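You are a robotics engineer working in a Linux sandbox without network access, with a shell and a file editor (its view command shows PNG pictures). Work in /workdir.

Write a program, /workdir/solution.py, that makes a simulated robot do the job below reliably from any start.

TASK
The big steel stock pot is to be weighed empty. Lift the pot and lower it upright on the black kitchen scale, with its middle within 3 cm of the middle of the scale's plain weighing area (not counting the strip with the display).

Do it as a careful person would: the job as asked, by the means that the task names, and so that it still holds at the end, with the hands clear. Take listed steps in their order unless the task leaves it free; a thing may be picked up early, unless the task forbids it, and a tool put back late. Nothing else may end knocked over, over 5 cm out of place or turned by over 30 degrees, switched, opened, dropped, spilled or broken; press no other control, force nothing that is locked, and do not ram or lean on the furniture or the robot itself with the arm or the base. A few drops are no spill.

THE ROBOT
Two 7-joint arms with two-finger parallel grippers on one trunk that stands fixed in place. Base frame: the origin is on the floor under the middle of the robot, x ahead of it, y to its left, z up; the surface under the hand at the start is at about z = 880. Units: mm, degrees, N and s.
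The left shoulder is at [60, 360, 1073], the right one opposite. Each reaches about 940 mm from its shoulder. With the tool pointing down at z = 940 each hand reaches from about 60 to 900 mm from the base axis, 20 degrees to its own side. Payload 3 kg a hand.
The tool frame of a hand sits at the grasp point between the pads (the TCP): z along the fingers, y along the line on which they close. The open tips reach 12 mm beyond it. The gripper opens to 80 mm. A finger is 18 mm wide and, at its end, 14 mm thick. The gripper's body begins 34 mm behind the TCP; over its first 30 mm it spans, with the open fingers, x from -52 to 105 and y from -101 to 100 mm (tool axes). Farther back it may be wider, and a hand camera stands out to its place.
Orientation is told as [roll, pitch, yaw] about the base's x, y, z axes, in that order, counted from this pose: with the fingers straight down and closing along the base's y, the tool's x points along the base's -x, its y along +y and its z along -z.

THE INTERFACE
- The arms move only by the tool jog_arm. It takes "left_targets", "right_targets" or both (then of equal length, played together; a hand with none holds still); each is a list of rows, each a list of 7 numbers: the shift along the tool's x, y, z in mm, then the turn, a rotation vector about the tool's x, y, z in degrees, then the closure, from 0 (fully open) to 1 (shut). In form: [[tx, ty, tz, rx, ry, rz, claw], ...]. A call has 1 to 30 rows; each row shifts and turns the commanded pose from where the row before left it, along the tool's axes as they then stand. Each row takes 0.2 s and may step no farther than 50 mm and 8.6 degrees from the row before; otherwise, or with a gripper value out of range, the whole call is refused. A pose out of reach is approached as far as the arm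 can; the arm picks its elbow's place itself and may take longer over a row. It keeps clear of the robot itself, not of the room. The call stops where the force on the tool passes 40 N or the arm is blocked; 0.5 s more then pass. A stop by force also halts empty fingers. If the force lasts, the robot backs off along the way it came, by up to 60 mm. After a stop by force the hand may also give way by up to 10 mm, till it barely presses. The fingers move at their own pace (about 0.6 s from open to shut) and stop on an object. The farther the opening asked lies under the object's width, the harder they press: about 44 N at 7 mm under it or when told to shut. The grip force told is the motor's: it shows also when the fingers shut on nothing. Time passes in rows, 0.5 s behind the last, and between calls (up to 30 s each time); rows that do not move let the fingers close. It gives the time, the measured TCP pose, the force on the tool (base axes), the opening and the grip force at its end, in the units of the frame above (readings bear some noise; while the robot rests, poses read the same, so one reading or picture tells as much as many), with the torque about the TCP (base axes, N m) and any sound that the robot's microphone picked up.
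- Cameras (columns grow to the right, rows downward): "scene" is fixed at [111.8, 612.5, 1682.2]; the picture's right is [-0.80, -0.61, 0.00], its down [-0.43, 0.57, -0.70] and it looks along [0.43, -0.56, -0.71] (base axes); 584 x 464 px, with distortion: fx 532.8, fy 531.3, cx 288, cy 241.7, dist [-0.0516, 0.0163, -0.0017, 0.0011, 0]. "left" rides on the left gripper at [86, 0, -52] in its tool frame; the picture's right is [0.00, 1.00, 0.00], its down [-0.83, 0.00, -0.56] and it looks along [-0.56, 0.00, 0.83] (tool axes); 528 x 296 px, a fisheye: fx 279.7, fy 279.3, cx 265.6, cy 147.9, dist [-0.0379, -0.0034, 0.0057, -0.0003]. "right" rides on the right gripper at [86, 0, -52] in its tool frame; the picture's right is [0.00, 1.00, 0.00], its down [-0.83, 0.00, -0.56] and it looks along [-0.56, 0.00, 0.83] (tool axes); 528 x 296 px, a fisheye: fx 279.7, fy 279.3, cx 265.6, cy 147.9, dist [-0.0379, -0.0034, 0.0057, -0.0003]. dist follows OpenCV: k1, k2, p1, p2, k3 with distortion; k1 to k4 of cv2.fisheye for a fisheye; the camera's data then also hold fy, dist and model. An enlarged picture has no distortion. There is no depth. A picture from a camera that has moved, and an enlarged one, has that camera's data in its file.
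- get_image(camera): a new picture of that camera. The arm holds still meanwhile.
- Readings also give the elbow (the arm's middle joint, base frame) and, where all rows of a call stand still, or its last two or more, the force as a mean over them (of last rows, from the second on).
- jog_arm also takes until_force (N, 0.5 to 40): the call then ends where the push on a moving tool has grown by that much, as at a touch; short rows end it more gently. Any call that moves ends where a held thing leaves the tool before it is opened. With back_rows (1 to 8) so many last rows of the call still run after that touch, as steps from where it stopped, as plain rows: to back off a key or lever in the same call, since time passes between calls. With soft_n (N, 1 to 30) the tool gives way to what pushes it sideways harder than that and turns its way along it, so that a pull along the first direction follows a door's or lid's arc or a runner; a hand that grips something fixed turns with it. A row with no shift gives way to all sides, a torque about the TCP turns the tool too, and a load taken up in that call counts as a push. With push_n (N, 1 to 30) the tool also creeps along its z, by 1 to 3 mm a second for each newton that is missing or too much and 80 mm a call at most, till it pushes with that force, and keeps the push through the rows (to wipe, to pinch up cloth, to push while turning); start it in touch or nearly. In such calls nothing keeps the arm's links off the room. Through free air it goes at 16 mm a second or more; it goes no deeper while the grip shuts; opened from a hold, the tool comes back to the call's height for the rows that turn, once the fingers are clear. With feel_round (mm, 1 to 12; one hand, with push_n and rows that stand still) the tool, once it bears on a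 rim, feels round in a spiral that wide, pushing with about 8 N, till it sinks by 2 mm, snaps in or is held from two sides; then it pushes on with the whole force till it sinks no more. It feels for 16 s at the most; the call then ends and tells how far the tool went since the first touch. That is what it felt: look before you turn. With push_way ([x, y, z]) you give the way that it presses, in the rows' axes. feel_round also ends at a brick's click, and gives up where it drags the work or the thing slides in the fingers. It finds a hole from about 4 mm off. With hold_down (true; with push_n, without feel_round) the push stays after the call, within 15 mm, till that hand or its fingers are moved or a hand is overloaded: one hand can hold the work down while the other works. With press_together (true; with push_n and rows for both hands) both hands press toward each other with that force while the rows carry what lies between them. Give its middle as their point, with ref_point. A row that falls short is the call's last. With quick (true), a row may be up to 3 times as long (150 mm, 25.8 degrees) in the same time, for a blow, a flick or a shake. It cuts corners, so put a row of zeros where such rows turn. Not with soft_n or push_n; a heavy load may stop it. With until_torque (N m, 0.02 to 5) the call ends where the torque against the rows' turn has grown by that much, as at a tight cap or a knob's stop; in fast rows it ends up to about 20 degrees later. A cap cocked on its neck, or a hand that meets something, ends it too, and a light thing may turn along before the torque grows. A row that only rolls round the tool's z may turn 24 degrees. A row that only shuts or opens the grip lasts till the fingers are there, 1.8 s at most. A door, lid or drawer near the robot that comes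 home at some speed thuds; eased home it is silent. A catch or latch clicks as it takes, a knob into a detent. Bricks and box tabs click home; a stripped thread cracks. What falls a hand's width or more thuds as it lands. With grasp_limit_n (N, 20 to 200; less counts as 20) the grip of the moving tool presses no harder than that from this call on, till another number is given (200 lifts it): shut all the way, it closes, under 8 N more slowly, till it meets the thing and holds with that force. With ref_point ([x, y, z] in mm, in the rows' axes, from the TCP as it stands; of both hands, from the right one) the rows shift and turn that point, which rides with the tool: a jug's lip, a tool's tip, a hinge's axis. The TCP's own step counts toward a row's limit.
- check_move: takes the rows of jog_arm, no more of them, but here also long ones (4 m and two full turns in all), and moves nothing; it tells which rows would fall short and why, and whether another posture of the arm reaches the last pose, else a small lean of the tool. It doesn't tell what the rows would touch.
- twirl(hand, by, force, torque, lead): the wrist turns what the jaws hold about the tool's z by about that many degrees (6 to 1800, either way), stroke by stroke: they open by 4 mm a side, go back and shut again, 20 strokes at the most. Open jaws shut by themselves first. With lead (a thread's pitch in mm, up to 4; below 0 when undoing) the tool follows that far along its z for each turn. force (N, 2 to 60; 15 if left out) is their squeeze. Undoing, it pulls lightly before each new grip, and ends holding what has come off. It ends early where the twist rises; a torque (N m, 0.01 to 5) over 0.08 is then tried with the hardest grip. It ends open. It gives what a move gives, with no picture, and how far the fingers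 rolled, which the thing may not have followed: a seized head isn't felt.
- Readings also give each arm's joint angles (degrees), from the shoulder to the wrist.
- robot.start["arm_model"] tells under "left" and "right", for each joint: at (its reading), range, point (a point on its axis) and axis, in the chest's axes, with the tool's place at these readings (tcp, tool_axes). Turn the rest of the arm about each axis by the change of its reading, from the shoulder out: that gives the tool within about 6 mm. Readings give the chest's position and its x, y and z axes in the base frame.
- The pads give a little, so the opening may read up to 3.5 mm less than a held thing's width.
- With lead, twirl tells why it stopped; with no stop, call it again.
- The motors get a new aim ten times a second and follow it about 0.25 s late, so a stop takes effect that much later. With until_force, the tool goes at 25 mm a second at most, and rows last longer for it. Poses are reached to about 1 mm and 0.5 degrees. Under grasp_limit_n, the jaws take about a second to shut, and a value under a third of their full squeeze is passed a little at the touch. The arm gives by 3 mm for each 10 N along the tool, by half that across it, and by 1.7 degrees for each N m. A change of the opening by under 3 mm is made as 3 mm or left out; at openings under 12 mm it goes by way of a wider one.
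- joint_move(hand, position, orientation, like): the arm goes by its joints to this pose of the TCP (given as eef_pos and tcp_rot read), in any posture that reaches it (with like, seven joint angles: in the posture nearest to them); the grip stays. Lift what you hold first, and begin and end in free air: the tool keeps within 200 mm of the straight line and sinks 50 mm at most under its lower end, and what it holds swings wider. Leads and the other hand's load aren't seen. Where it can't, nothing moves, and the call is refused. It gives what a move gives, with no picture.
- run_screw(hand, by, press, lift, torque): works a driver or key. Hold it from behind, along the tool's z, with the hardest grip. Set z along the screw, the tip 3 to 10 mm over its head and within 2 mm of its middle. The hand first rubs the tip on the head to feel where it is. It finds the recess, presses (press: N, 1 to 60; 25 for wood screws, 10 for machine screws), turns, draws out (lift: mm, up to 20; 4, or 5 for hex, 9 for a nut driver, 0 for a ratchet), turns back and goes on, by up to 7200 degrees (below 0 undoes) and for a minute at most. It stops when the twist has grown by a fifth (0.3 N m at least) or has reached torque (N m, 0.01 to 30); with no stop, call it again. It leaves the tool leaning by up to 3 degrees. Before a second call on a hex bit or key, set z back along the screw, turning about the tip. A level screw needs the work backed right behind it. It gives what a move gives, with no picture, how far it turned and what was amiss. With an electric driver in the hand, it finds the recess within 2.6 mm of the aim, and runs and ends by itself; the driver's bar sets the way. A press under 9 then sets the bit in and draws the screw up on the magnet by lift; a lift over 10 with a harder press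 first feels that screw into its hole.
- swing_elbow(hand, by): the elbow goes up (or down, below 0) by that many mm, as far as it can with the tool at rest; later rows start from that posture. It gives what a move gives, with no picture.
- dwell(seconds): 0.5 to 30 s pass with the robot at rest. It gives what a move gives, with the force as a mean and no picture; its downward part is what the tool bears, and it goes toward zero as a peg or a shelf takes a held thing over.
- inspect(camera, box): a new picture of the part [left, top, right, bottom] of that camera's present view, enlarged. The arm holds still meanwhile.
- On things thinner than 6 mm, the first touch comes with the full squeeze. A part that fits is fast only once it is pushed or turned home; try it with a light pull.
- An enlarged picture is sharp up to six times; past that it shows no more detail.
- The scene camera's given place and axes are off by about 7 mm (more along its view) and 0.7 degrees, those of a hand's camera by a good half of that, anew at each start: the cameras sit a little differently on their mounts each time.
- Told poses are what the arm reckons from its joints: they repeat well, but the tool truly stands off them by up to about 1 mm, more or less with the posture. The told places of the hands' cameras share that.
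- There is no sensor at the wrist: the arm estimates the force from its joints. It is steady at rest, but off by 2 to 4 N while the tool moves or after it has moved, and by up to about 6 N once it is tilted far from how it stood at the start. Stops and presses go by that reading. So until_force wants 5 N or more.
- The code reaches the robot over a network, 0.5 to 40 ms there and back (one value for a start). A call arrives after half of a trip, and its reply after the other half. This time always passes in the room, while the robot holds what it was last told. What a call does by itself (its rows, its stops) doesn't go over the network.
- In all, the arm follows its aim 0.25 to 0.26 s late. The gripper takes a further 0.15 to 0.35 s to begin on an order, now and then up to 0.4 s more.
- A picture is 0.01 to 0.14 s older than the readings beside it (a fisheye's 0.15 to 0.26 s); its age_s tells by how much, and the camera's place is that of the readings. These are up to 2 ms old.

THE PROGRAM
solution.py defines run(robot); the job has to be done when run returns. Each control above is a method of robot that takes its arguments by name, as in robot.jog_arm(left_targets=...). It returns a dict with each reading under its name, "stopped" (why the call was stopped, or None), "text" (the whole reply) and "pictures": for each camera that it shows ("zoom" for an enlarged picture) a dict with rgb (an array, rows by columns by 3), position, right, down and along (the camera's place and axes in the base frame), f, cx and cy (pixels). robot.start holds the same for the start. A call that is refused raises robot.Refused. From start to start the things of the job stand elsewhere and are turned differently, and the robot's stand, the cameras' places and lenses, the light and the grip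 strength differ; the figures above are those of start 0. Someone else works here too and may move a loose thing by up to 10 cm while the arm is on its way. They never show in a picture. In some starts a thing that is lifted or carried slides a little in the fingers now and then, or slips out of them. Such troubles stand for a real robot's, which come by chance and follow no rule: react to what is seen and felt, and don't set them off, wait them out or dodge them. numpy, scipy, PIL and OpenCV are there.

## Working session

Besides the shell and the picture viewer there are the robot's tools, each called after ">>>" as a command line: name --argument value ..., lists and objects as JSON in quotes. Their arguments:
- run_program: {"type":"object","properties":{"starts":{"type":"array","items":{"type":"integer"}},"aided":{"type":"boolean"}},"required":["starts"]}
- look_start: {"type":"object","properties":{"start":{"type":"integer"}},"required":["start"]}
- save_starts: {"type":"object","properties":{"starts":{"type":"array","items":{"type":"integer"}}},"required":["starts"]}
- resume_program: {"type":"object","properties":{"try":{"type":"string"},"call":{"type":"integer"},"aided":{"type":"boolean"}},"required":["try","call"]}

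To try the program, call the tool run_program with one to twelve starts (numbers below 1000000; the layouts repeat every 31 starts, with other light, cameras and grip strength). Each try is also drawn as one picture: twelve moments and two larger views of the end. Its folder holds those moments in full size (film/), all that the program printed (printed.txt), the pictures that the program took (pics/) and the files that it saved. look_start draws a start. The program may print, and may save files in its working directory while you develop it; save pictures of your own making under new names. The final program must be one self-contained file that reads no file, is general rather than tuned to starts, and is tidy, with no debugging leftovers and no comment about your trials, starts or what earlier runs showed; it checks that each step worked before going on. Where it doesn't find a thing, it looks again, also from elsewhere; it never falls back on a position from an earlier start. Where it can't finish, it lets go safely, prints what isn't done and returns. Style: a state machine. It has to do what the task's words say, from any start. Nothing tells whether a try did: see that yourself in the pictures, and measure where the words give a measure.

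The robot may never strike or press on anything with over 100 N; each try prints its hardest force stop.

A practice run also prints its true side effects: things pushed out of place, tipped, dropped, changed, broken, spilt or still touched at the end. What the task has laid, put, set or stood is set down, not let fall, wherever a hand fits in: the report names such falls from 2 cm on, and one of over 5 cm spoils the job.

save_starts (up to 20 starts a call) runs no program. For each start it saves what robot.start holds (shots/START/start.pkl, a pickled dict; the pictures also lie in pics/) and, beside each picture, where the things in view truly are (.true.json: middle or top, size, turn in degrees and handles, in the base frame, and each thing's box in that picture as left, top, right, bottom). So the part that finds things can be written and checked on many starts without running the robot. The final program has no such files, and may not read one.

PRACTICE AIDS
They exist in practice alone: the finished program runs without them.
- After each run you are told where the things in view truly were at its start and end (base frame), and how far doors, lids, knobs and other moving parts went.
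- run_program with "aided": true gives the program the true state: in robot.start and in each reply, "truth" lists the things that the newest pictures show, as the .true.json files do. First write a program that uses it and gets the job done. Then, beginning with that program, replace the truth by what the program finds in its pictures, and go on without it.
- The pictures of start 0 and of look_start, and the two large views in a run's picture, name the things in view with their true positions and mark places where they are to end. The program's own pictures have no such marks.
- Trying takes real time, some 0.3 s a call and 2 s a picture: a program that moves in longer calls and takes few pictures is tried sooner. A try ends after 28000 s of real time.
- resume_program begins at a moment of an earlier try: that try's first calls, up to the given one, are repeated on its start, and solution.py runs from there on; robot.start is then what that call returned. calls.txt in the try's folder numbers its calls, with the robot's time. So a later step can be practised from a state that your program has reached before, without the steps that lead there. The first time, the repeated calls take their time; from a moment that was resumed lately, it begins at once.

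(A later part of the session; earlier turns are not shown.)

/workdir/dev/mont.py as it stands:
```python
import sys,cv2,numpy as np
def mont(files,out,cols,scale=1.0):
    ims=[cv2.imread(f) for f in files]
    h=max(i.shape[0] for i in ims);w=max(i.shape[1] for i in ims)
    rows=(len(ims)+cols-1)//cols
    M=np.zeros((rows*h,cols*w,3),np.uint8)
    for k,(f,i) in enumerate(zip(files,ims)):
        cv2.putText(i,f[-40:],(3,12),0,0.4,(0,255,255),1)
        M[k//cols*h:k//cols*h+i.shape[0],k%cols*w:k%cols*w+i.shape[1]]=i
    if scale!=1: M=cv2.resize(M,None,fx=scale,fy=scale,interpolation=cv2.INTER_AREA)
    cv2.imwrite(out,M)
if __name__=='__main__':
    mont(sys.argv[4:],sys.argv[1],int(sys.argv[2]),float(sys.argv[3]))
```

View /workdir/dev/m1.png

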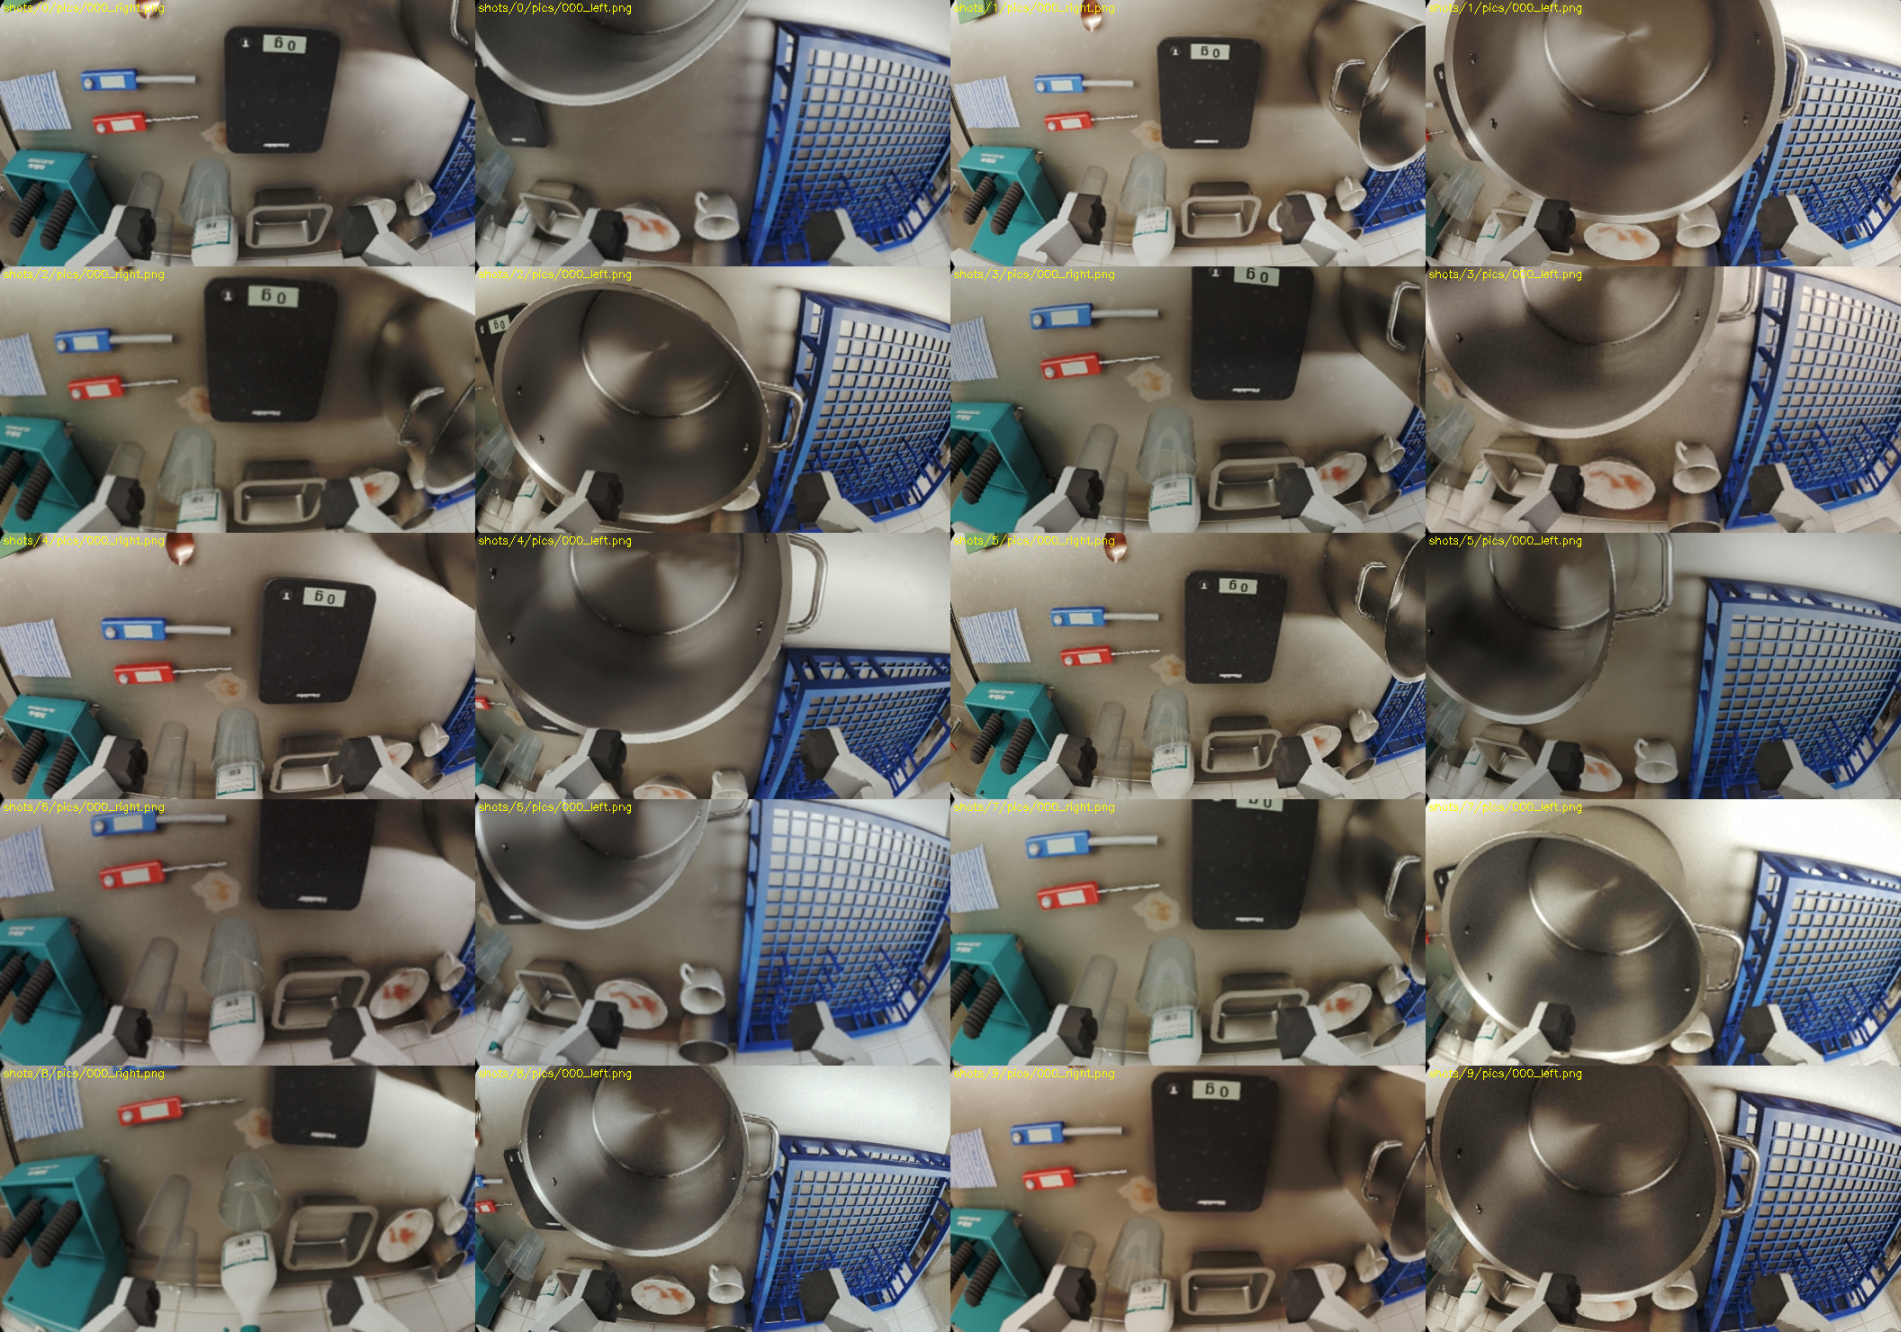

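```bash
cd /workdir; cat > dev/lib0.py <<'E'
import numpy as np, pickle
from scipy.spatial.transform import Rotation as Rot
R0=np.diag([-1.,1.,-1.])
def ori(rpy): return Rot.from_euler('xyz',rpy,degrees=True).as_matrix()@R0
class B:
    def __init__(s,robot):
        s.r=robot; s.last=robot.start; s.claw={'left':0.,'right':0.}; s.n=0
    def pose(s,h): return np.array(s.last[h+'_eef_pos'],float), ori(s.last[h+'_tcp_rot'])
    def show(s,tag):
        l=s.last
        print(tag,'t',l['time_s'],'stop',l['stopped'])
        for h in('left','right'):
            print('   ',h[0],l[h+'_eef_pos'],l[h+'_tcp_rot'],'F',l[h+'_contact_force'],'T',l[h+'_wrist_torque'],'w',l[h+'_width'],l[h+'_finger_force'])
    def move(s,tag,goals,step=40,claw=None,n=None,**kw):
        plan={};N=1
        for h,(p,rpy) in goals.items():
            p0,Rr=s.pose(h); d=np.array(p,float)-p0; rv=Rot.from_matrix(Rr.T@ori(rpy)).as_rotvec()
            plan[h]=(Rr,d,rv); N=max(N,int(np.ceil(np.linalg.norm(d)/step)),int(np.ceil(np.degrees(np.linalg.norm(rv))/7)))
        if n:N=n
        a={}
        for h,(Rr,d,rv) in plan.items():
            if claw is not None: s.claw[h]=claw
            a[h+'_targets']=[[*map(float,(Rr@Rot.from_rotvec(rv*i/N).as_matrix()).T@d/N),*map(float,np.degrees(rv)/N),s.claw[h]] for i in range(N)]
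        s.last=s.r.jog_arm(**a,**kw); s.show(tag); return s.last
    def rel(s,tag,d,n,claw=None,hands=('left','right'),**kw):
        a={}
        for h in hands:
            if claw is not None: s.claw[h]=claw
            Rr=s.pose(h)[1]
            a[h+'_targets']=[[*map(float,Rr.T@np.array(d,float)/n),0,0,0,s.claw[h]]]*n
        s.last=s.r.jog_arm(**a,**kw); s.show(tag); return s.last
    def pics(s,cams=('left','right','scene')):
        return {c:s.r.get_image(camera=c) for c in cams}
def thing(rep,name):
    t=rep['truth']
    if isinstance(t,dict): t=t.get('things',t)
    for x in t:
        if x['name']==name: return x
E
cat dev/lib0.py > solution.py; cat >> solution.py <<'E'
def run(robot):
    b=B(robot)
    print(type(robot.start['truth']), [m for m in dir(robot) if not m.startswith('_')])
    pot=np.array(thing(robot.start,'stock pot')['centre']); pan=np.array(thing(robot.start,'kitchen scale pan')['top'])
    r=b.move('look',{'left':([300,220,1340],[0,0,0]),'right':([330,-100,1340],[0,0,0])})
    print(r['text']); print(r.keys(), r['pictures'].keys())
    p=b.pics(); print(p['left'].keys(), p['left']['text'])
    g=lambda z:{'left':([pot[0],pot[1]+118,z],[0,0,0]),'right':([pot[0],pot[1]-118,z],[0,0,0])}
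    b.move('over',g(1200))
    b.pics()
    b.move('hover',g(1110),claw=0.5)
    b.pics()
    b.move('down',g(1061),step=10,until_force=10)
    b.pics()
    b.rel('shut',[0,0,0],5,claw=1)
    b.pics()
    b.rel('up',[0,0,15],3)
    b.rel('still',[0,0,0],3)
    b.rel('still',[0,0,0],3)
    b.rel('up',[0,0,20],3)
    b.last=robot.dwell(seconds=1);b.show('dwell')
    b.pics()
    d=pan-pot; d[2]=0
    b.rel('carry',d,15)
    b.pics()
    b.rel('lower',[0,0,-25],10,until_force=8)
    b.last=robot.dwell(seconds=1);b.show('dwell')
    b.rel('open',[0,0,0],4,claw=0.5)
    b.rel('away',[0,0,100],4)
    b.move('look',{'left':([300,220,1340],[0,0,0]),'right':([330,-100,1340],[0,0,0])})
    b.pics()
E
```

```text
(no output)
```

>>> run_program --starts '[0]' --aided true

```text
start 0: the program ran to its end; ended at 30 s after 40 calls; force stops 0; side effects: none; picture: runs/002_start0/film.png
truly, at the start (base frame, mm): stock pot middle [389.0, 203.0, 976.0], turned -90.0 degrees; kitchen scale pan top [598.0, -103.0, 898.0], turned -90.0 degrees; kitchen scale tare button middle [494.0, -158.0, 899.0], slid to -0.0 (shut 0.0, open 2.0); kitchen scale middle [580.0, -103.0, 889.0], turned -90.0 degrees; dessert spoon middle [360.0, -298.0, 887.0], turned 0.0 degrees; fork middle [300.0, -263.0, 886.0], turned 0.0 degrees; hardness meter middle [547.0, -336.0, 889.0], turned -93.0 degrees; beaker middle [750.0, -223.0, 935.0], turned -90.0 degrees; hardness meter power button middle [543.0, -417.0, 902.0], slid to -0.0 (shut 0.0, open 4.0); coffee cup middle [818.0, 289.0, 913.0], turned -148.0 degrees; probe thermometer middle [627.0, -336.0, 889.0], turned -86.0 degrees; probe thermometer power button middle [632.0, -417.0, 902.0], slid to -0.0 (shut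 0.0, open 4.0); highball glass middle [780.0, -353.0, 952.0], turned -90.0 degrees; food tub middle [850.0, 250.0, 1470.0], turned -90.0 degrees
truly, at the end (base frame, mm): stock pot middle [599.0, -102.0, 994.0], turned -89.0 degrees
truly, parts that move: kitchen scale tare button slides from 0 (shut) to 2 (open) mm: -0 at the start, -0 to -0 on the way, -0 at the end; hardness meter power button slides from 0 (shut) to 4 (open) mm: -0 at the start, -0 to -0 on the way, -0 at the end; probe thermometer power button slides from 0 (shut) to 4 (open) mm: -0 at the start, -0 to -0 on the way, -0 at the end; spoon drawer slides from 0 (shut) to 368 (open) mm: 0 at the start, 0 to 0 on the way, 0 at the end; fork drawer slides from 0 (shut) to 368 (open) mm: 0 at the start, 0 to 0 on the way, 0 at the end; spray bottle trigger turns from 0 (shut) to 20 (open) degrees: -0 at the start, -0 to -0 on the way, -0 at the end
 w 4.9 44.0
    r [388.7, 87.6, 1071.5] [0.4, 0.1, -0.3] F [0.9, 11.2, -8.9] T [-0.09, -0.1, -0.2] w 4.4 44.2
still t 12.2 stop None
    l [389.1, 318.9, 1072.3] [-0.3, 0.1, -0.5] F [1.3, -10.2, -9.3] T [-0.18, 0.3, -0.31] w 4.9 43.4
    r [388.7, 87.7, 1071.5] [0.4, 0.1, -0.3] F [1.0, 11.2, -8.9] T [-0.08, -0.13, -0.22] w 4.4 43.7
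still t 13.3 stop None
    l [389.1, 318.9, 1072.3] [-0.3, 0.1, -0.5] F [1.3, -10.3, -9.3] T [-0.18, 0.28, -0.3] w 4.9 43.8
    r [388.7, 87.7, 1071.5] [0.4, 0.1, -0.3] F [1.0, 11.4, -8.9] T [-0.09, -0.13, -0.2] w 4.4 43.8
up t 14.4 stop None
    l [388.7, 318.6, 1092.2] [-0.4, 0.0, -0.2] F [-1.9, -9.9, -8.8] T [-0.2, -0.11, -0.22] w 4.9 44.1
    r [389.3, 87.4, 1091.1] [0.5, 0.0, -0.1] F [0.3, 9.8, -7.6] T [-0.08, -0.23, -0.16] w 4.4 43.7
dwell t 15.9 stop None
    l [388.7, 318.6, 1092.3] [-0.4, 0.0, -0.2] F [-1.7, -9.8, -8.6] T [-0.23, -0.13, -0.21] w 4.9 43.7
    r [389.3, 87.4, 1091.6] [0.4, 0.0, -0.1] F [-0.1, 9.4, -7.7] T [-0.09, -0.24, -0.15] w 4.4 43.6
carry t 19.4 stop None
    l [598.9, 13.2, 1090.5] [-0.3, 0.1, -0.1] F [-2.2, -6.9, -8.1] T [-0.31, -0.27, -0.07] w 4.3 44.3
    r [600.0, -218.2, 1091.6] [0.3, 0.0, 0.0] F [0.6, 7.7, -7.8] T [-0.12, -0.1, -0.21] w 4.4 43.8
lower t 21.9 stop stopped in row 10 (left hand): the force on the tool changed by as much as was asked; the commanded pose now lies on the row's line, as far along as the tool got
    l [599.2, 12.8, 1078.2] [-0.2, -0.2, -0.1] F [-1.3, -6.5, -1.9] T [0.24, -0.26, 0.14] w 4.3 44.4
    r [600.2, -218.5, 1078.0] [0.5, -0.2, 0.0] F [0.7, 4.3, 0.8] T [-0.02, 0.05, -0.11] w 4.4 44.4
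dwell t 23.4 stop None
    l [599.4, 12.9, 1078.2] [-0.2, -0.2, -0.2] F [-2.7, -7.3, -1.9] T [0.24, -0.24, 0.13] w 4.3 44.1
    r [600.2, -218.4, 1078.0] [0.5, -0.2, -0.1] F [-0.8, 5.7, 0.8] T [-0.02, 0.03, -0.16] w 4.4 44.3
open t 25.9 stop None
    l [599.3, 12.8, 1078.2] [-0.2, -0.2, -0.2] F [-0.6, -2.1, -1.6] T [0.21, -0.24, 0.1] w 40.3 0.1
    r [600.2, -218.4, 1078.0] [0.5, -0.2, -0.1] F [-0.2, 0.8, 1.3] T [-0.01, 0.03, -0.05] w 40.4 0.1
away t 27.2 stop None
    l [601.1, 15.2, 1177.9] [-0.1, -0.2, 0.3] F [1.0, -2.1, -0.9] T [0.09, 0.06, -0.06] w 40.3 0.1
    r [601.0, -219.9, 1177.5] [0.2, 0.0, 0.0] F [-0.3, 0.5, 0.2] T [-0.11, -0.04, -0.17] w 40.4 0.0
look t 29.7 stop None
    l [300.0, 220.4, 1340.9] [0.0, -0.3, -0.3] F [0.6, -1.3, -2.7] T [0.04, -0.06, 0.02] w 40.3 0.0
    r [329.5, -101.4, 1339.8] [0.2, -0.1, -0.1] F [0.4, 0.9, -0.3] T [-0.06, -0.07, 0.05] w 40.4 0.0
```

```bash
cd /workdir/runs/002_start0; ls . pics film; head -c 4500 printed.txt; cat calls.txt | head -20
```

```text
.:
calls.txt
film
film.png
pics
printed.txt
solution.py

film:
00_0s.png
01_2s.png
02_4s.png
03_5s.png
04_8s.png
05_10s.png
06_16s.png
07_16s.png
08_19s.png
09_26s.png
10_30s.png
11_30s.png

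pics:
000_left.json
000_left.png
000_right.json
000_right.png
000_scene.json
000_scene.png
002_left.json
002_left.png
003_right.json
003_right.png
004_scene.json
004_scene.png
006_left.json
006_left.png
007_right.json
007_right.png
008_scene.json
008_scene.png
010_left.json
010_left.png
011_right.json
011_right.png
012_scene.json
012_scene.png
014_left.json
014_left.png
015_right.json
015_right.png
016_scene.json
016_scene.png
018_left.json
018_left.png
019_right.json
019_right.png
020_scene.json
020_scene.png
027_left.json
027_left.png
028_right.json
028_right.png
029_scene.json
029_scene.png
031_left.json
031_left.png
032_right.json
032_right.png
033_scene.json
033_scene.png
040_left.json
040_left.png
041_right.json
041_right.png
042_scene.json
042_scene.png
<class 'list'> ['Refused', 'start']
look t 2.1 stop None
    l [299.6, 220.3, 1339.3] [0.1, -0.2, 0.0] F [0.0, -1.4, -0.3] T [0.08, -0.12, -0.01] w 80.0 0.0
    r [330.2, -100.0, 1340.3] [0.0, -0.1, -0.1] F [0.2, 1.8, -0.6] T [-0.24, 0.17, -0.02] w 80.0 0.1
time_s: 2.1
left_eef_pos: [299.6, 220.3, 1339.3]
left_tcp_rot: [0.1, -0.2, 0.0]
left_contact_force: [0.0, -1.4, -0.3]
left_wrist_torque: [0.08, -0.12, -0.01]
left_width: 80.0
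left_finger_force: 0.0
left_joint angles: [7.8, -44.9, 11.2, 116.8, 8.2, 107.1, 18.3]
left_elbow: [-106.0, 367.2, 1353.9]
right_eef_pos: [330.2, -100.0, 1340.3]
right_tcp_rot: [0.0, -0.1, -0.1]
right_contact_force: [0.2, 1.8, -0.6]
right_wrist_torque: [-0.24, 0.17, -0.02]
right_width: 80.0
right_finger_force: 0.1
right_joint angles: [19.5, -29.4, 16.1, 106.2, 7.9, 101.9, 35.3]
right_elbow: [-29.0, -367.1, 1387.0]
left joints allow a turn about the tool's z of: [330.0, -230.0]
right joints allow a turn about the tool's z of: [160.0, -310.0]
chest position: [0.1, -0.0, 1073.1]
chest axes: [[1.0, 0.0, -0.0003], [0.0, 1.0, 0.0], [0.0003, 0.0, 1.0]]
dict_keys(['stopped', 'text', 'time_s', 'left_eef_pos', 'left_tcp_rot', 'left_contact_force', 'left_wrist_torque', 'left_width', 'left_finger_force', 'left_joint angles', 'left_elbow', 'right_eef_pos', 'right_tcp_rot', 'right_contact_force', 'right_wrist_torque', 'right_width', 'right_finger_force', 'right_joint angles', 'right_elbow', "left joints allow a turn about the tool's z of", "right joints allow a turn about the tool's z of", 'chest position', 'chest axes', 'truth', 'pictures']) dict_keys([])
dict_keys(['stopped', 'text', 'taken', 'truth', 'pictures']) taken
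over t 4.0 stop None
    l [388.5, 321.7, 1200.0] [-0.1, 0.1, -0.1] F [-0.3, 0.4, -0.6] T [-0.14, -0.1, -0.08] w 80.0 0.0
    r [387.6, 85.9, 1199.9] [-0.1, 0.1, 0.0] F [1.0, 0.6, 0.5] T [0.03, 0.19, -0.06] w 80.0 0.0
hover t 5.1 stop None
    l [388.7, 320.2, 1110.0] [-0.1, 0.2, -0.1] F [0.2, -1.4, -2.3] T [0.09, -0.16, -0.01] w 40.0 0.0
    r [389.1, 84.6, 1110.4] [-0.1, 0.1, 0.0] F [-1.1, 2.6, 0.1] T [-0.19, -0.23, -0.03] w 40.0 0.1
down t 7.6 stop None
    l [389.7, 321.5, 1061.5] [0.2, -0.1, -0.1] F [-1.6, -2.1, -0.4] T [0.3, -0.21, 0.01] w 40.0 0.1
    r [389.3, 84.8, 1060.2] [0.1, -0.2, -0.1] F [0.7, 0.8, -0.8] T [-0.05, 0.04, 0.04] w 40.0 0.2
shut t 9.8 stop None
    l [389.3, 318.8, 1061.1] [-0.3, -0.2, -0.5] F [0.0, -8.9, -0.1] T [-0.33, 0.11, -0.21] w 4.9 44.2
    r [388.9, 87.5, 1060.0] [0.5, -0.2, -0.4] F [-0.2, 9.9, 0.3] T [0.02, -0.12, -0.23] w 4.4 43.1
up t 11.1 stop None
    l [389.0, 318.8, 1072.3] [-0.3, 0.1, -0.5] F [1.3, -10.3, -9.4] T [-0.16, 0.27, -0.3] w 4.9 44.0
    r [388.7, 87.6, 1071.5] [0.4, 0.1, -0.3] F [0.9, 11.2, -8.9] T [-0.09, -0.1, -0.2] w 4.4 44.2
still t 12.2 stop None
    l [389.1, 318.9, 1072.3] [-0.3, 0.1, -0.5] F [1.3, -10.2, -9.3] T [-0.18, 0.3, -0.31] w 4.9 43.4
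    r [388.7, 87.7, 1071.5] [0.4, 0.1, -0.3] F [1.0, 11.2, -8.9] T [-0.08, -0.13, -0.22] w 4.4 43.7
still t 13.3 stop None
    l [389.1, 318.9, 1072.3] [-0.3, 0.1, -0.5] F [1.3, -10.3, -9.3] T [-0.18, 0.28, -0.3] w 4.9 43.8
    r [388.7, 87.7, 1071.5] [0.4, 0.1, -0.3] F [1.0, 11.4, -8.9] T [-0.09, -0.13, -0.2] w 4.4 43.8
up t 14.4 stop None
    l [388.7, 318.6, 1092.2] [-0.4, 0.0, -0.2] F [-1.9, -9.9, -8.8] T [-0.2, -0.11, -0.22] w 4.9 44.1
    r [389.3, 87.4, 1091.1] [0.5, 0.0, -0.1] F [0.3, 9.8, -7.6] T [-0.08, -0.23, -0.16] w 4.4 43.7
dwell t 15.9 stop None
    l [388.7, 318.6, 1092.3] [-0.4, 0.0, -0.2] F [-1.7, -9.8, -8.6] T [-0.23, -0.13, -0.21] w 4.9 43.7
    r [389.3, 87.4, 1091.6] [0.4, 0.0, -0.1] F [-0.1, 9.4, -7.7] T [-0.09, -0.24, -0.15] w 4.4 43.6
carry t 19.4 stop None
    l [598.9, 13.2, 1090.5] [-0.3, 0.1, -0.1] F [-2.2, -6.9, -8.1] T [-0.31, -0.27, -0.07] w 4.3 44.3
    r [600.0, -218.2, 1091.6] [0.3, 0.0, 0.0] F [0.6, 7.7, -7.8] T [-0.12, -0.1, -0.21] w 4.4 43.8
lower t 21.9 stop stopped in row 10 (left hand): the force on the tool changed by as much as was asked; the commanded pose now lies on the row's line, as far along as the tool got
    l [599.2, 12.8, 1078.2] [-0.2, -0.2, -0.1] F [-1.3, -6.5, -1.9] T [0.24, -0.26, 0.14] w 4.3 44.4
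    r [600.2, -218.5, 1078.0] [0.5, -0.2, 0.0] F [0.7, 4.3, 0.8] T [-0.02, 0.05, -0.11] w 4.4 44.4
dwell t 23.4 stop None
    l [599.4, 12.9, 1078.2] [-0.2, -0.2, -0.2] F [-2.7, -7.3, -1.9] T [0.24, -0.24, 0.13] w 4.3 44.1
    r [600.2, -218.4, 1078.0] [0.5, -0.2, -0.1] F [-0.8, 5.7, 0.8] T [-0.02, 0.03, -0.16] w 4.4 44.3
open t 25.9 stop 1 2.1 s jog_arm
2 2.1 s get_image
3 2.1 s get_image
4 2.1 s get_image
5 4.0 s jog_arm
6 4.0 s get_image
7 4.0 s get_image
8 4.0 s get_image
9 5.1 s jog_arm
10 5.1 s get_image
11 5.1 s get_image
12 5.1 s get_image
13 7.6 s jog_arm
14 7.6 s get_image
15 7.6 s get_image
16 7.6 s get_image
17 9.8 s jog_arm
18 9.8 s get_image
19 9.8 s get_image
20 9.8 s get_image
```

View /workdir/runs/002_start0/film.png

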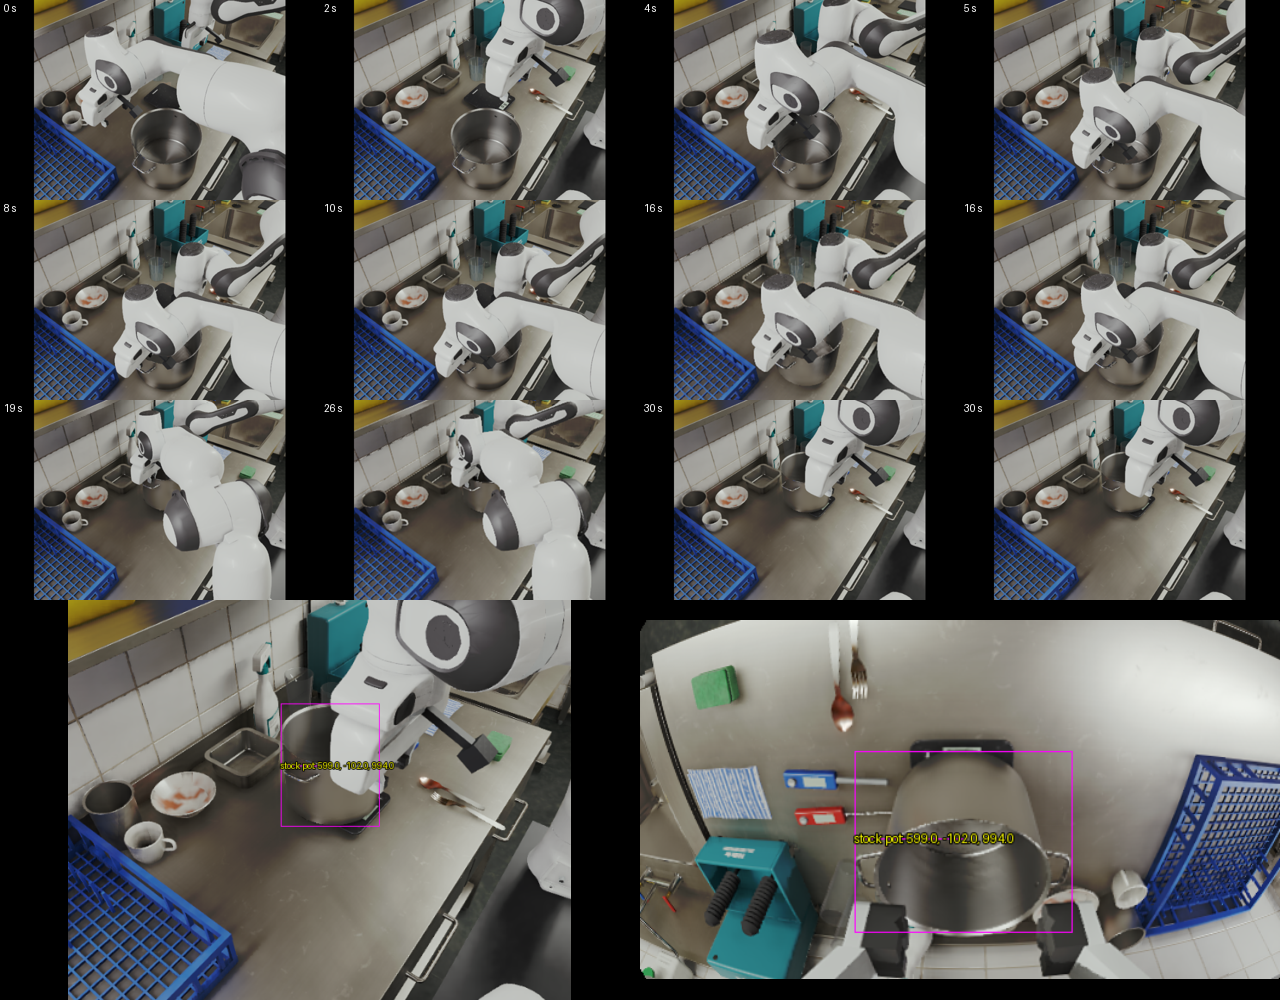

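```bash
cd /workdir; P=runs/002_start0/pics; python3 dev/mont.py dev/m1.png 2 1.4 $P/003_right.png $P/002_left.png $P/007_right.png $P/006_left.png $P/011_right.png $P/010_left.png;  python3 dev/mont.py dev/m2.png 2 1.4 $P/015_right.png $P/014_left.png $P/028_right.png $P/027_left.png $P/032_right.png $P/031_left.png 
```

```text
(no output)
```

View /workdir/dev/m1.png

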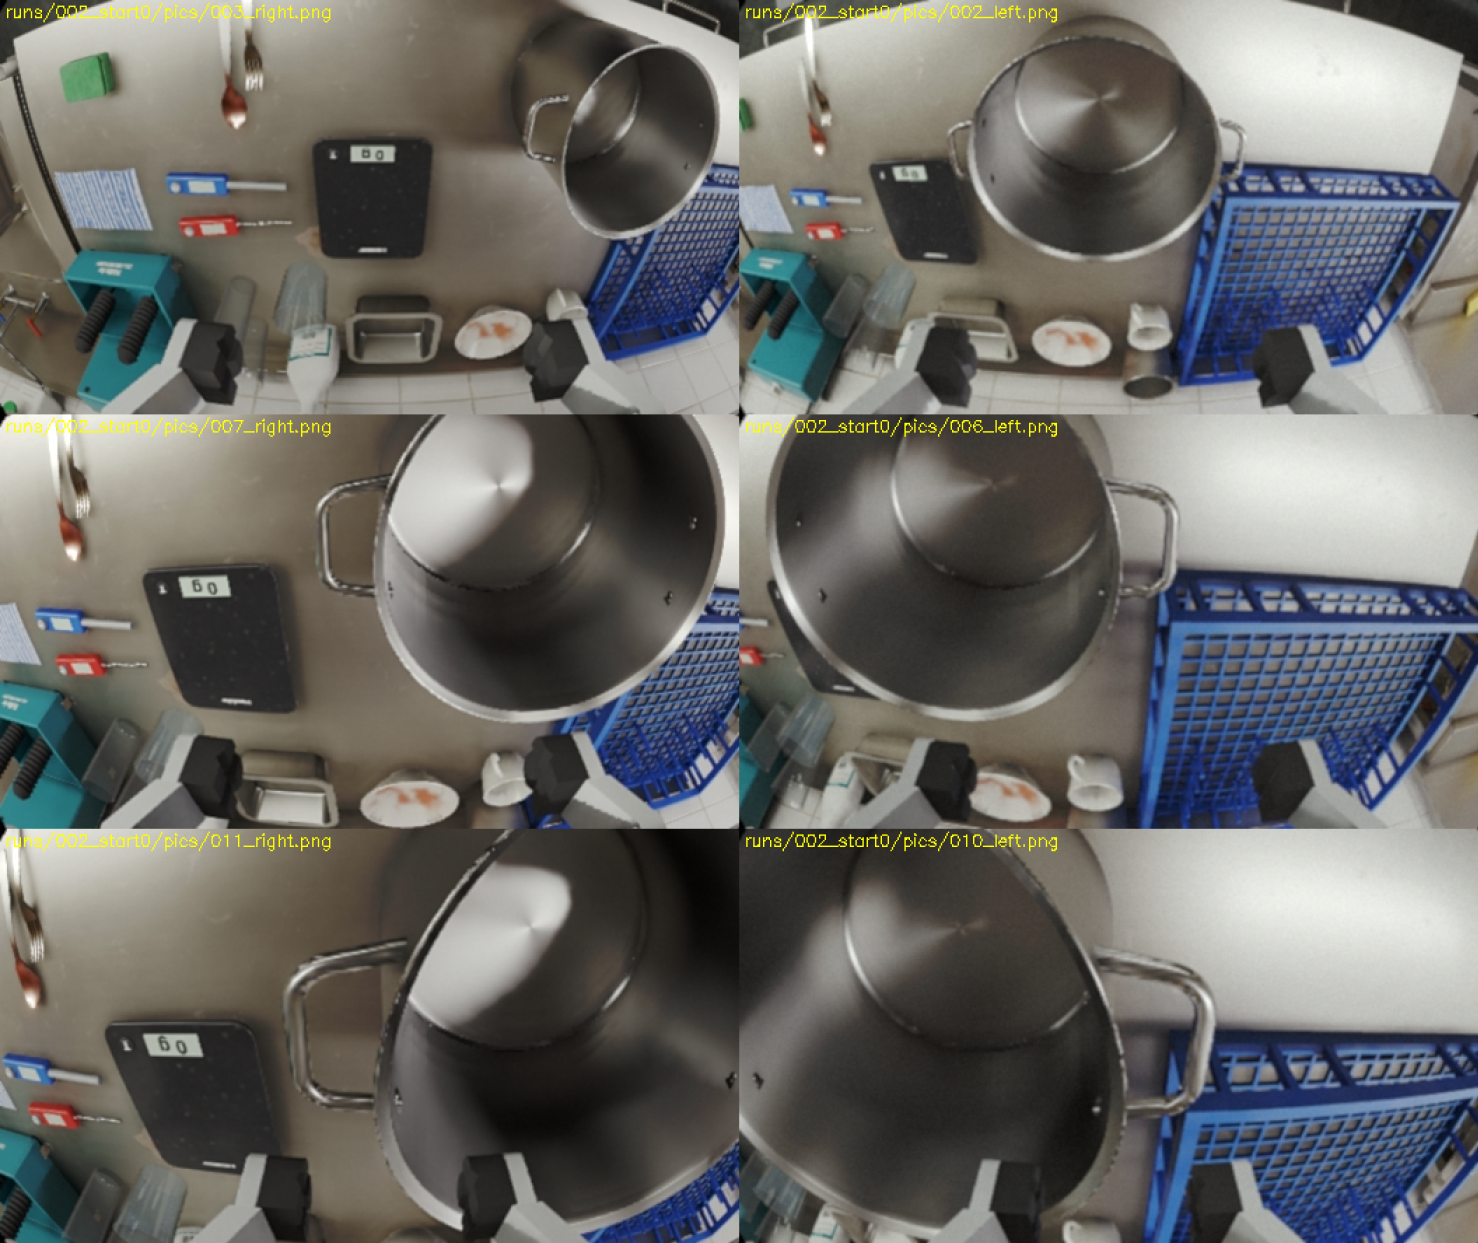

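View /workdir/dev/m2.png

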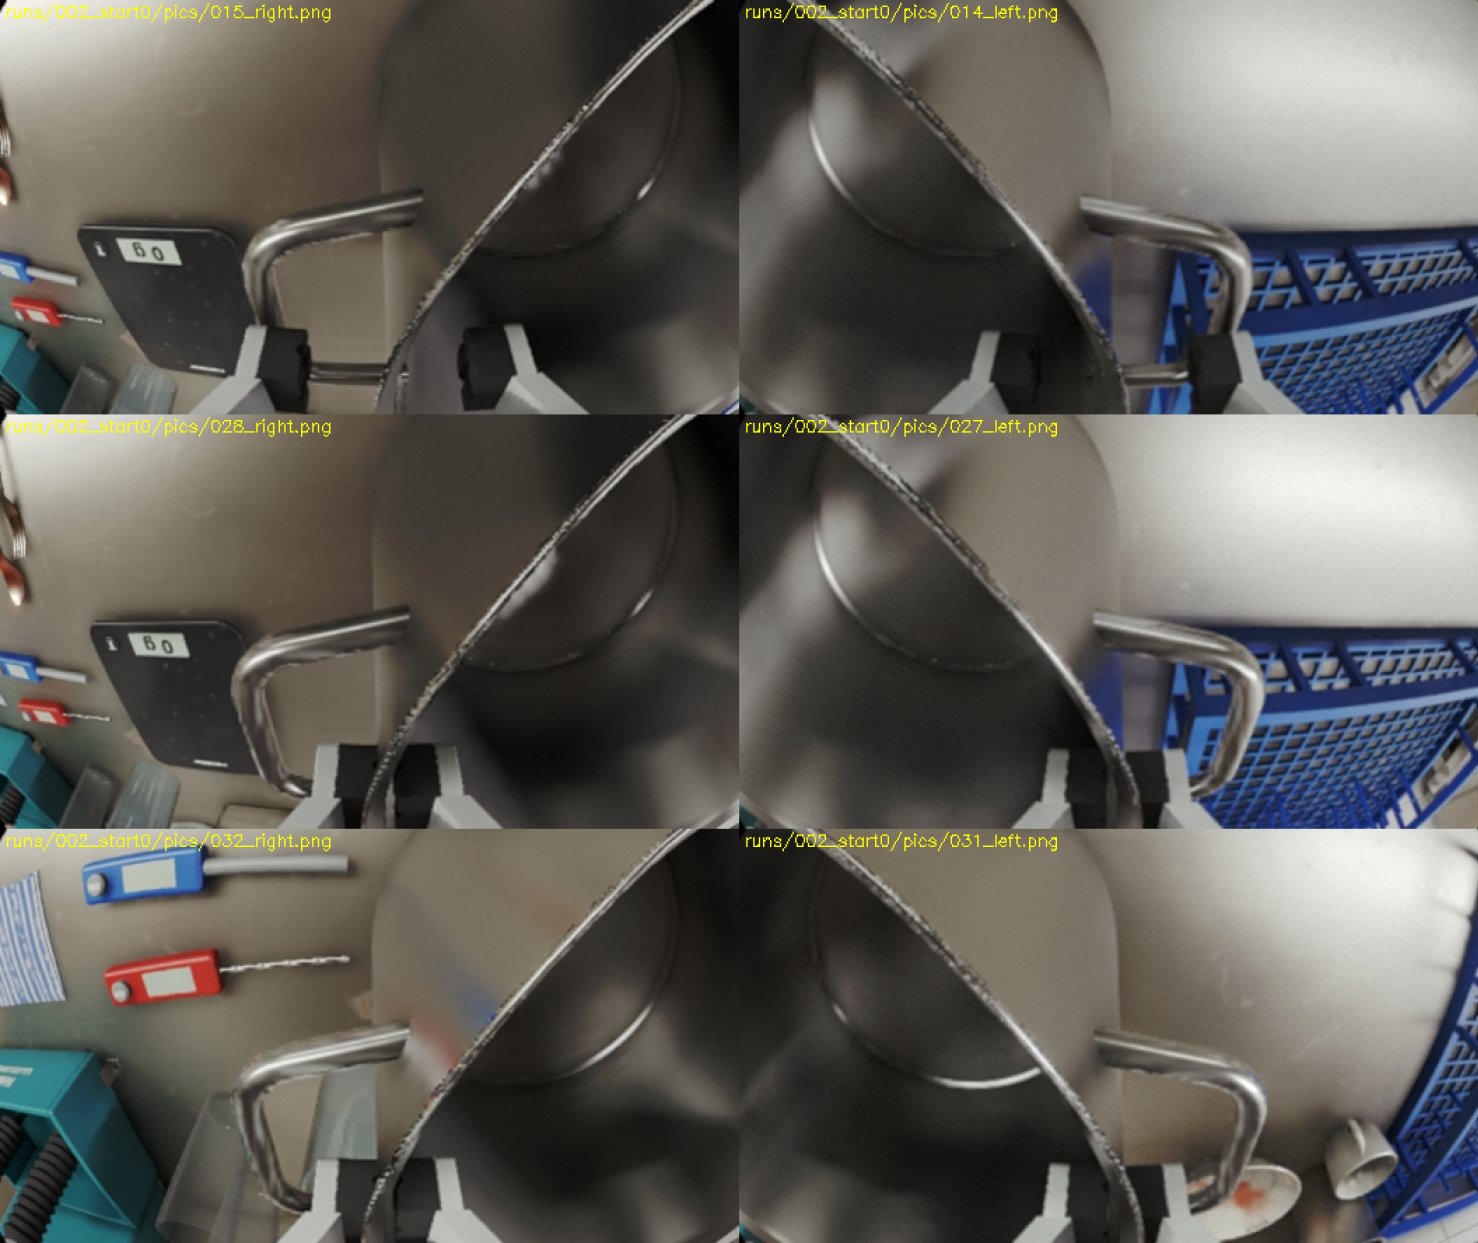

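```bash
cd /workdir; cat dev/lib0.py > solution.py; cat >> solution.py <<'E'
def run(robot):
    b=B(robot); log=[]; T={}
    def upd(r):
        for t in r.get('truth',[]): T[t['name']]=t
    def tr():
        upd(b.last); p=T['stock pot']; s=T['kitchen scale']
        print('      TRUE pot',p['centre'],p['yaw'],p['tilt'],'scale',s['centre'],s['yaw'])
    def pics(tag,cams=('left','right','scene')):
        P={}
        for c in cams:
            r=robot.get_image(camera=c); upd(r); P[c]=r['pictures'][c]
        log.append(dict(tag=tag,pics=P,truth=dict(T),last={k:v for k,v in b.last.items() if k not in('pictures','truth')}))
        pickle.dump(log,open('log.pkl','wb')); tr()
    upd(robot.start)
    pot=lambda:np.array(T['stock pot']['centre']); pan=lambda:np.array(T['kitchen scale pan']['top'])
    look={'left':([300,220,1340],[0,0,0]),'right':([330,-80,1340],[0,0,0])}
    b.move('look',look); pics('look')
    g=lambda z,dx=0:{'left':([pot()[0]+dx,pot()[1]+115.7,z],[0,0,0]),'right':([pot()[0]+dx,pot()[1]-115.7,z],[0,0,0])}
    b.move('over',g(1200,-80)); pics('over',('left','right'))
    b.move('hover',g(1105),claw=0.72); pics('hover',('left','right'))
    if np.abs(np.array(b.last['left_eef_pos'])-g(1105)['left'][0]).max()>4:
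        b.move('hover',g(1105)); pics('hover',('left','right'))
    b.move('down',g(1052),step=10,until_force=10);tr()
    b.rel('shut',[0,0,0],1,claw=1);tr()
    p0=pot()
    b.rel('up',[0,0,36],4); pics('lifted',('left','right'))
    for k in range(4,0,-1):
        d=(pan()+[8,4,0]-pot())/k; d[2]=0
        r=b.rel('carry',d,5); tr()
        if r['stopped']: print(r['text']); pics('stopped')
        if k==3: pics('mid',('left','right'))
    pics('above',('left','right'))
    b.rel('lower',[0,0,-25],10,until_force=7);tr()
    b.rel('open',[0,0,0],1,claw=0.72);tr()
    b.rel('away',[0,0,70],4)
    b.rel('open',[0,0,0],1,claw=0.)
    b.move('look',look); pics('end')
E
```

```text
(no output)
```

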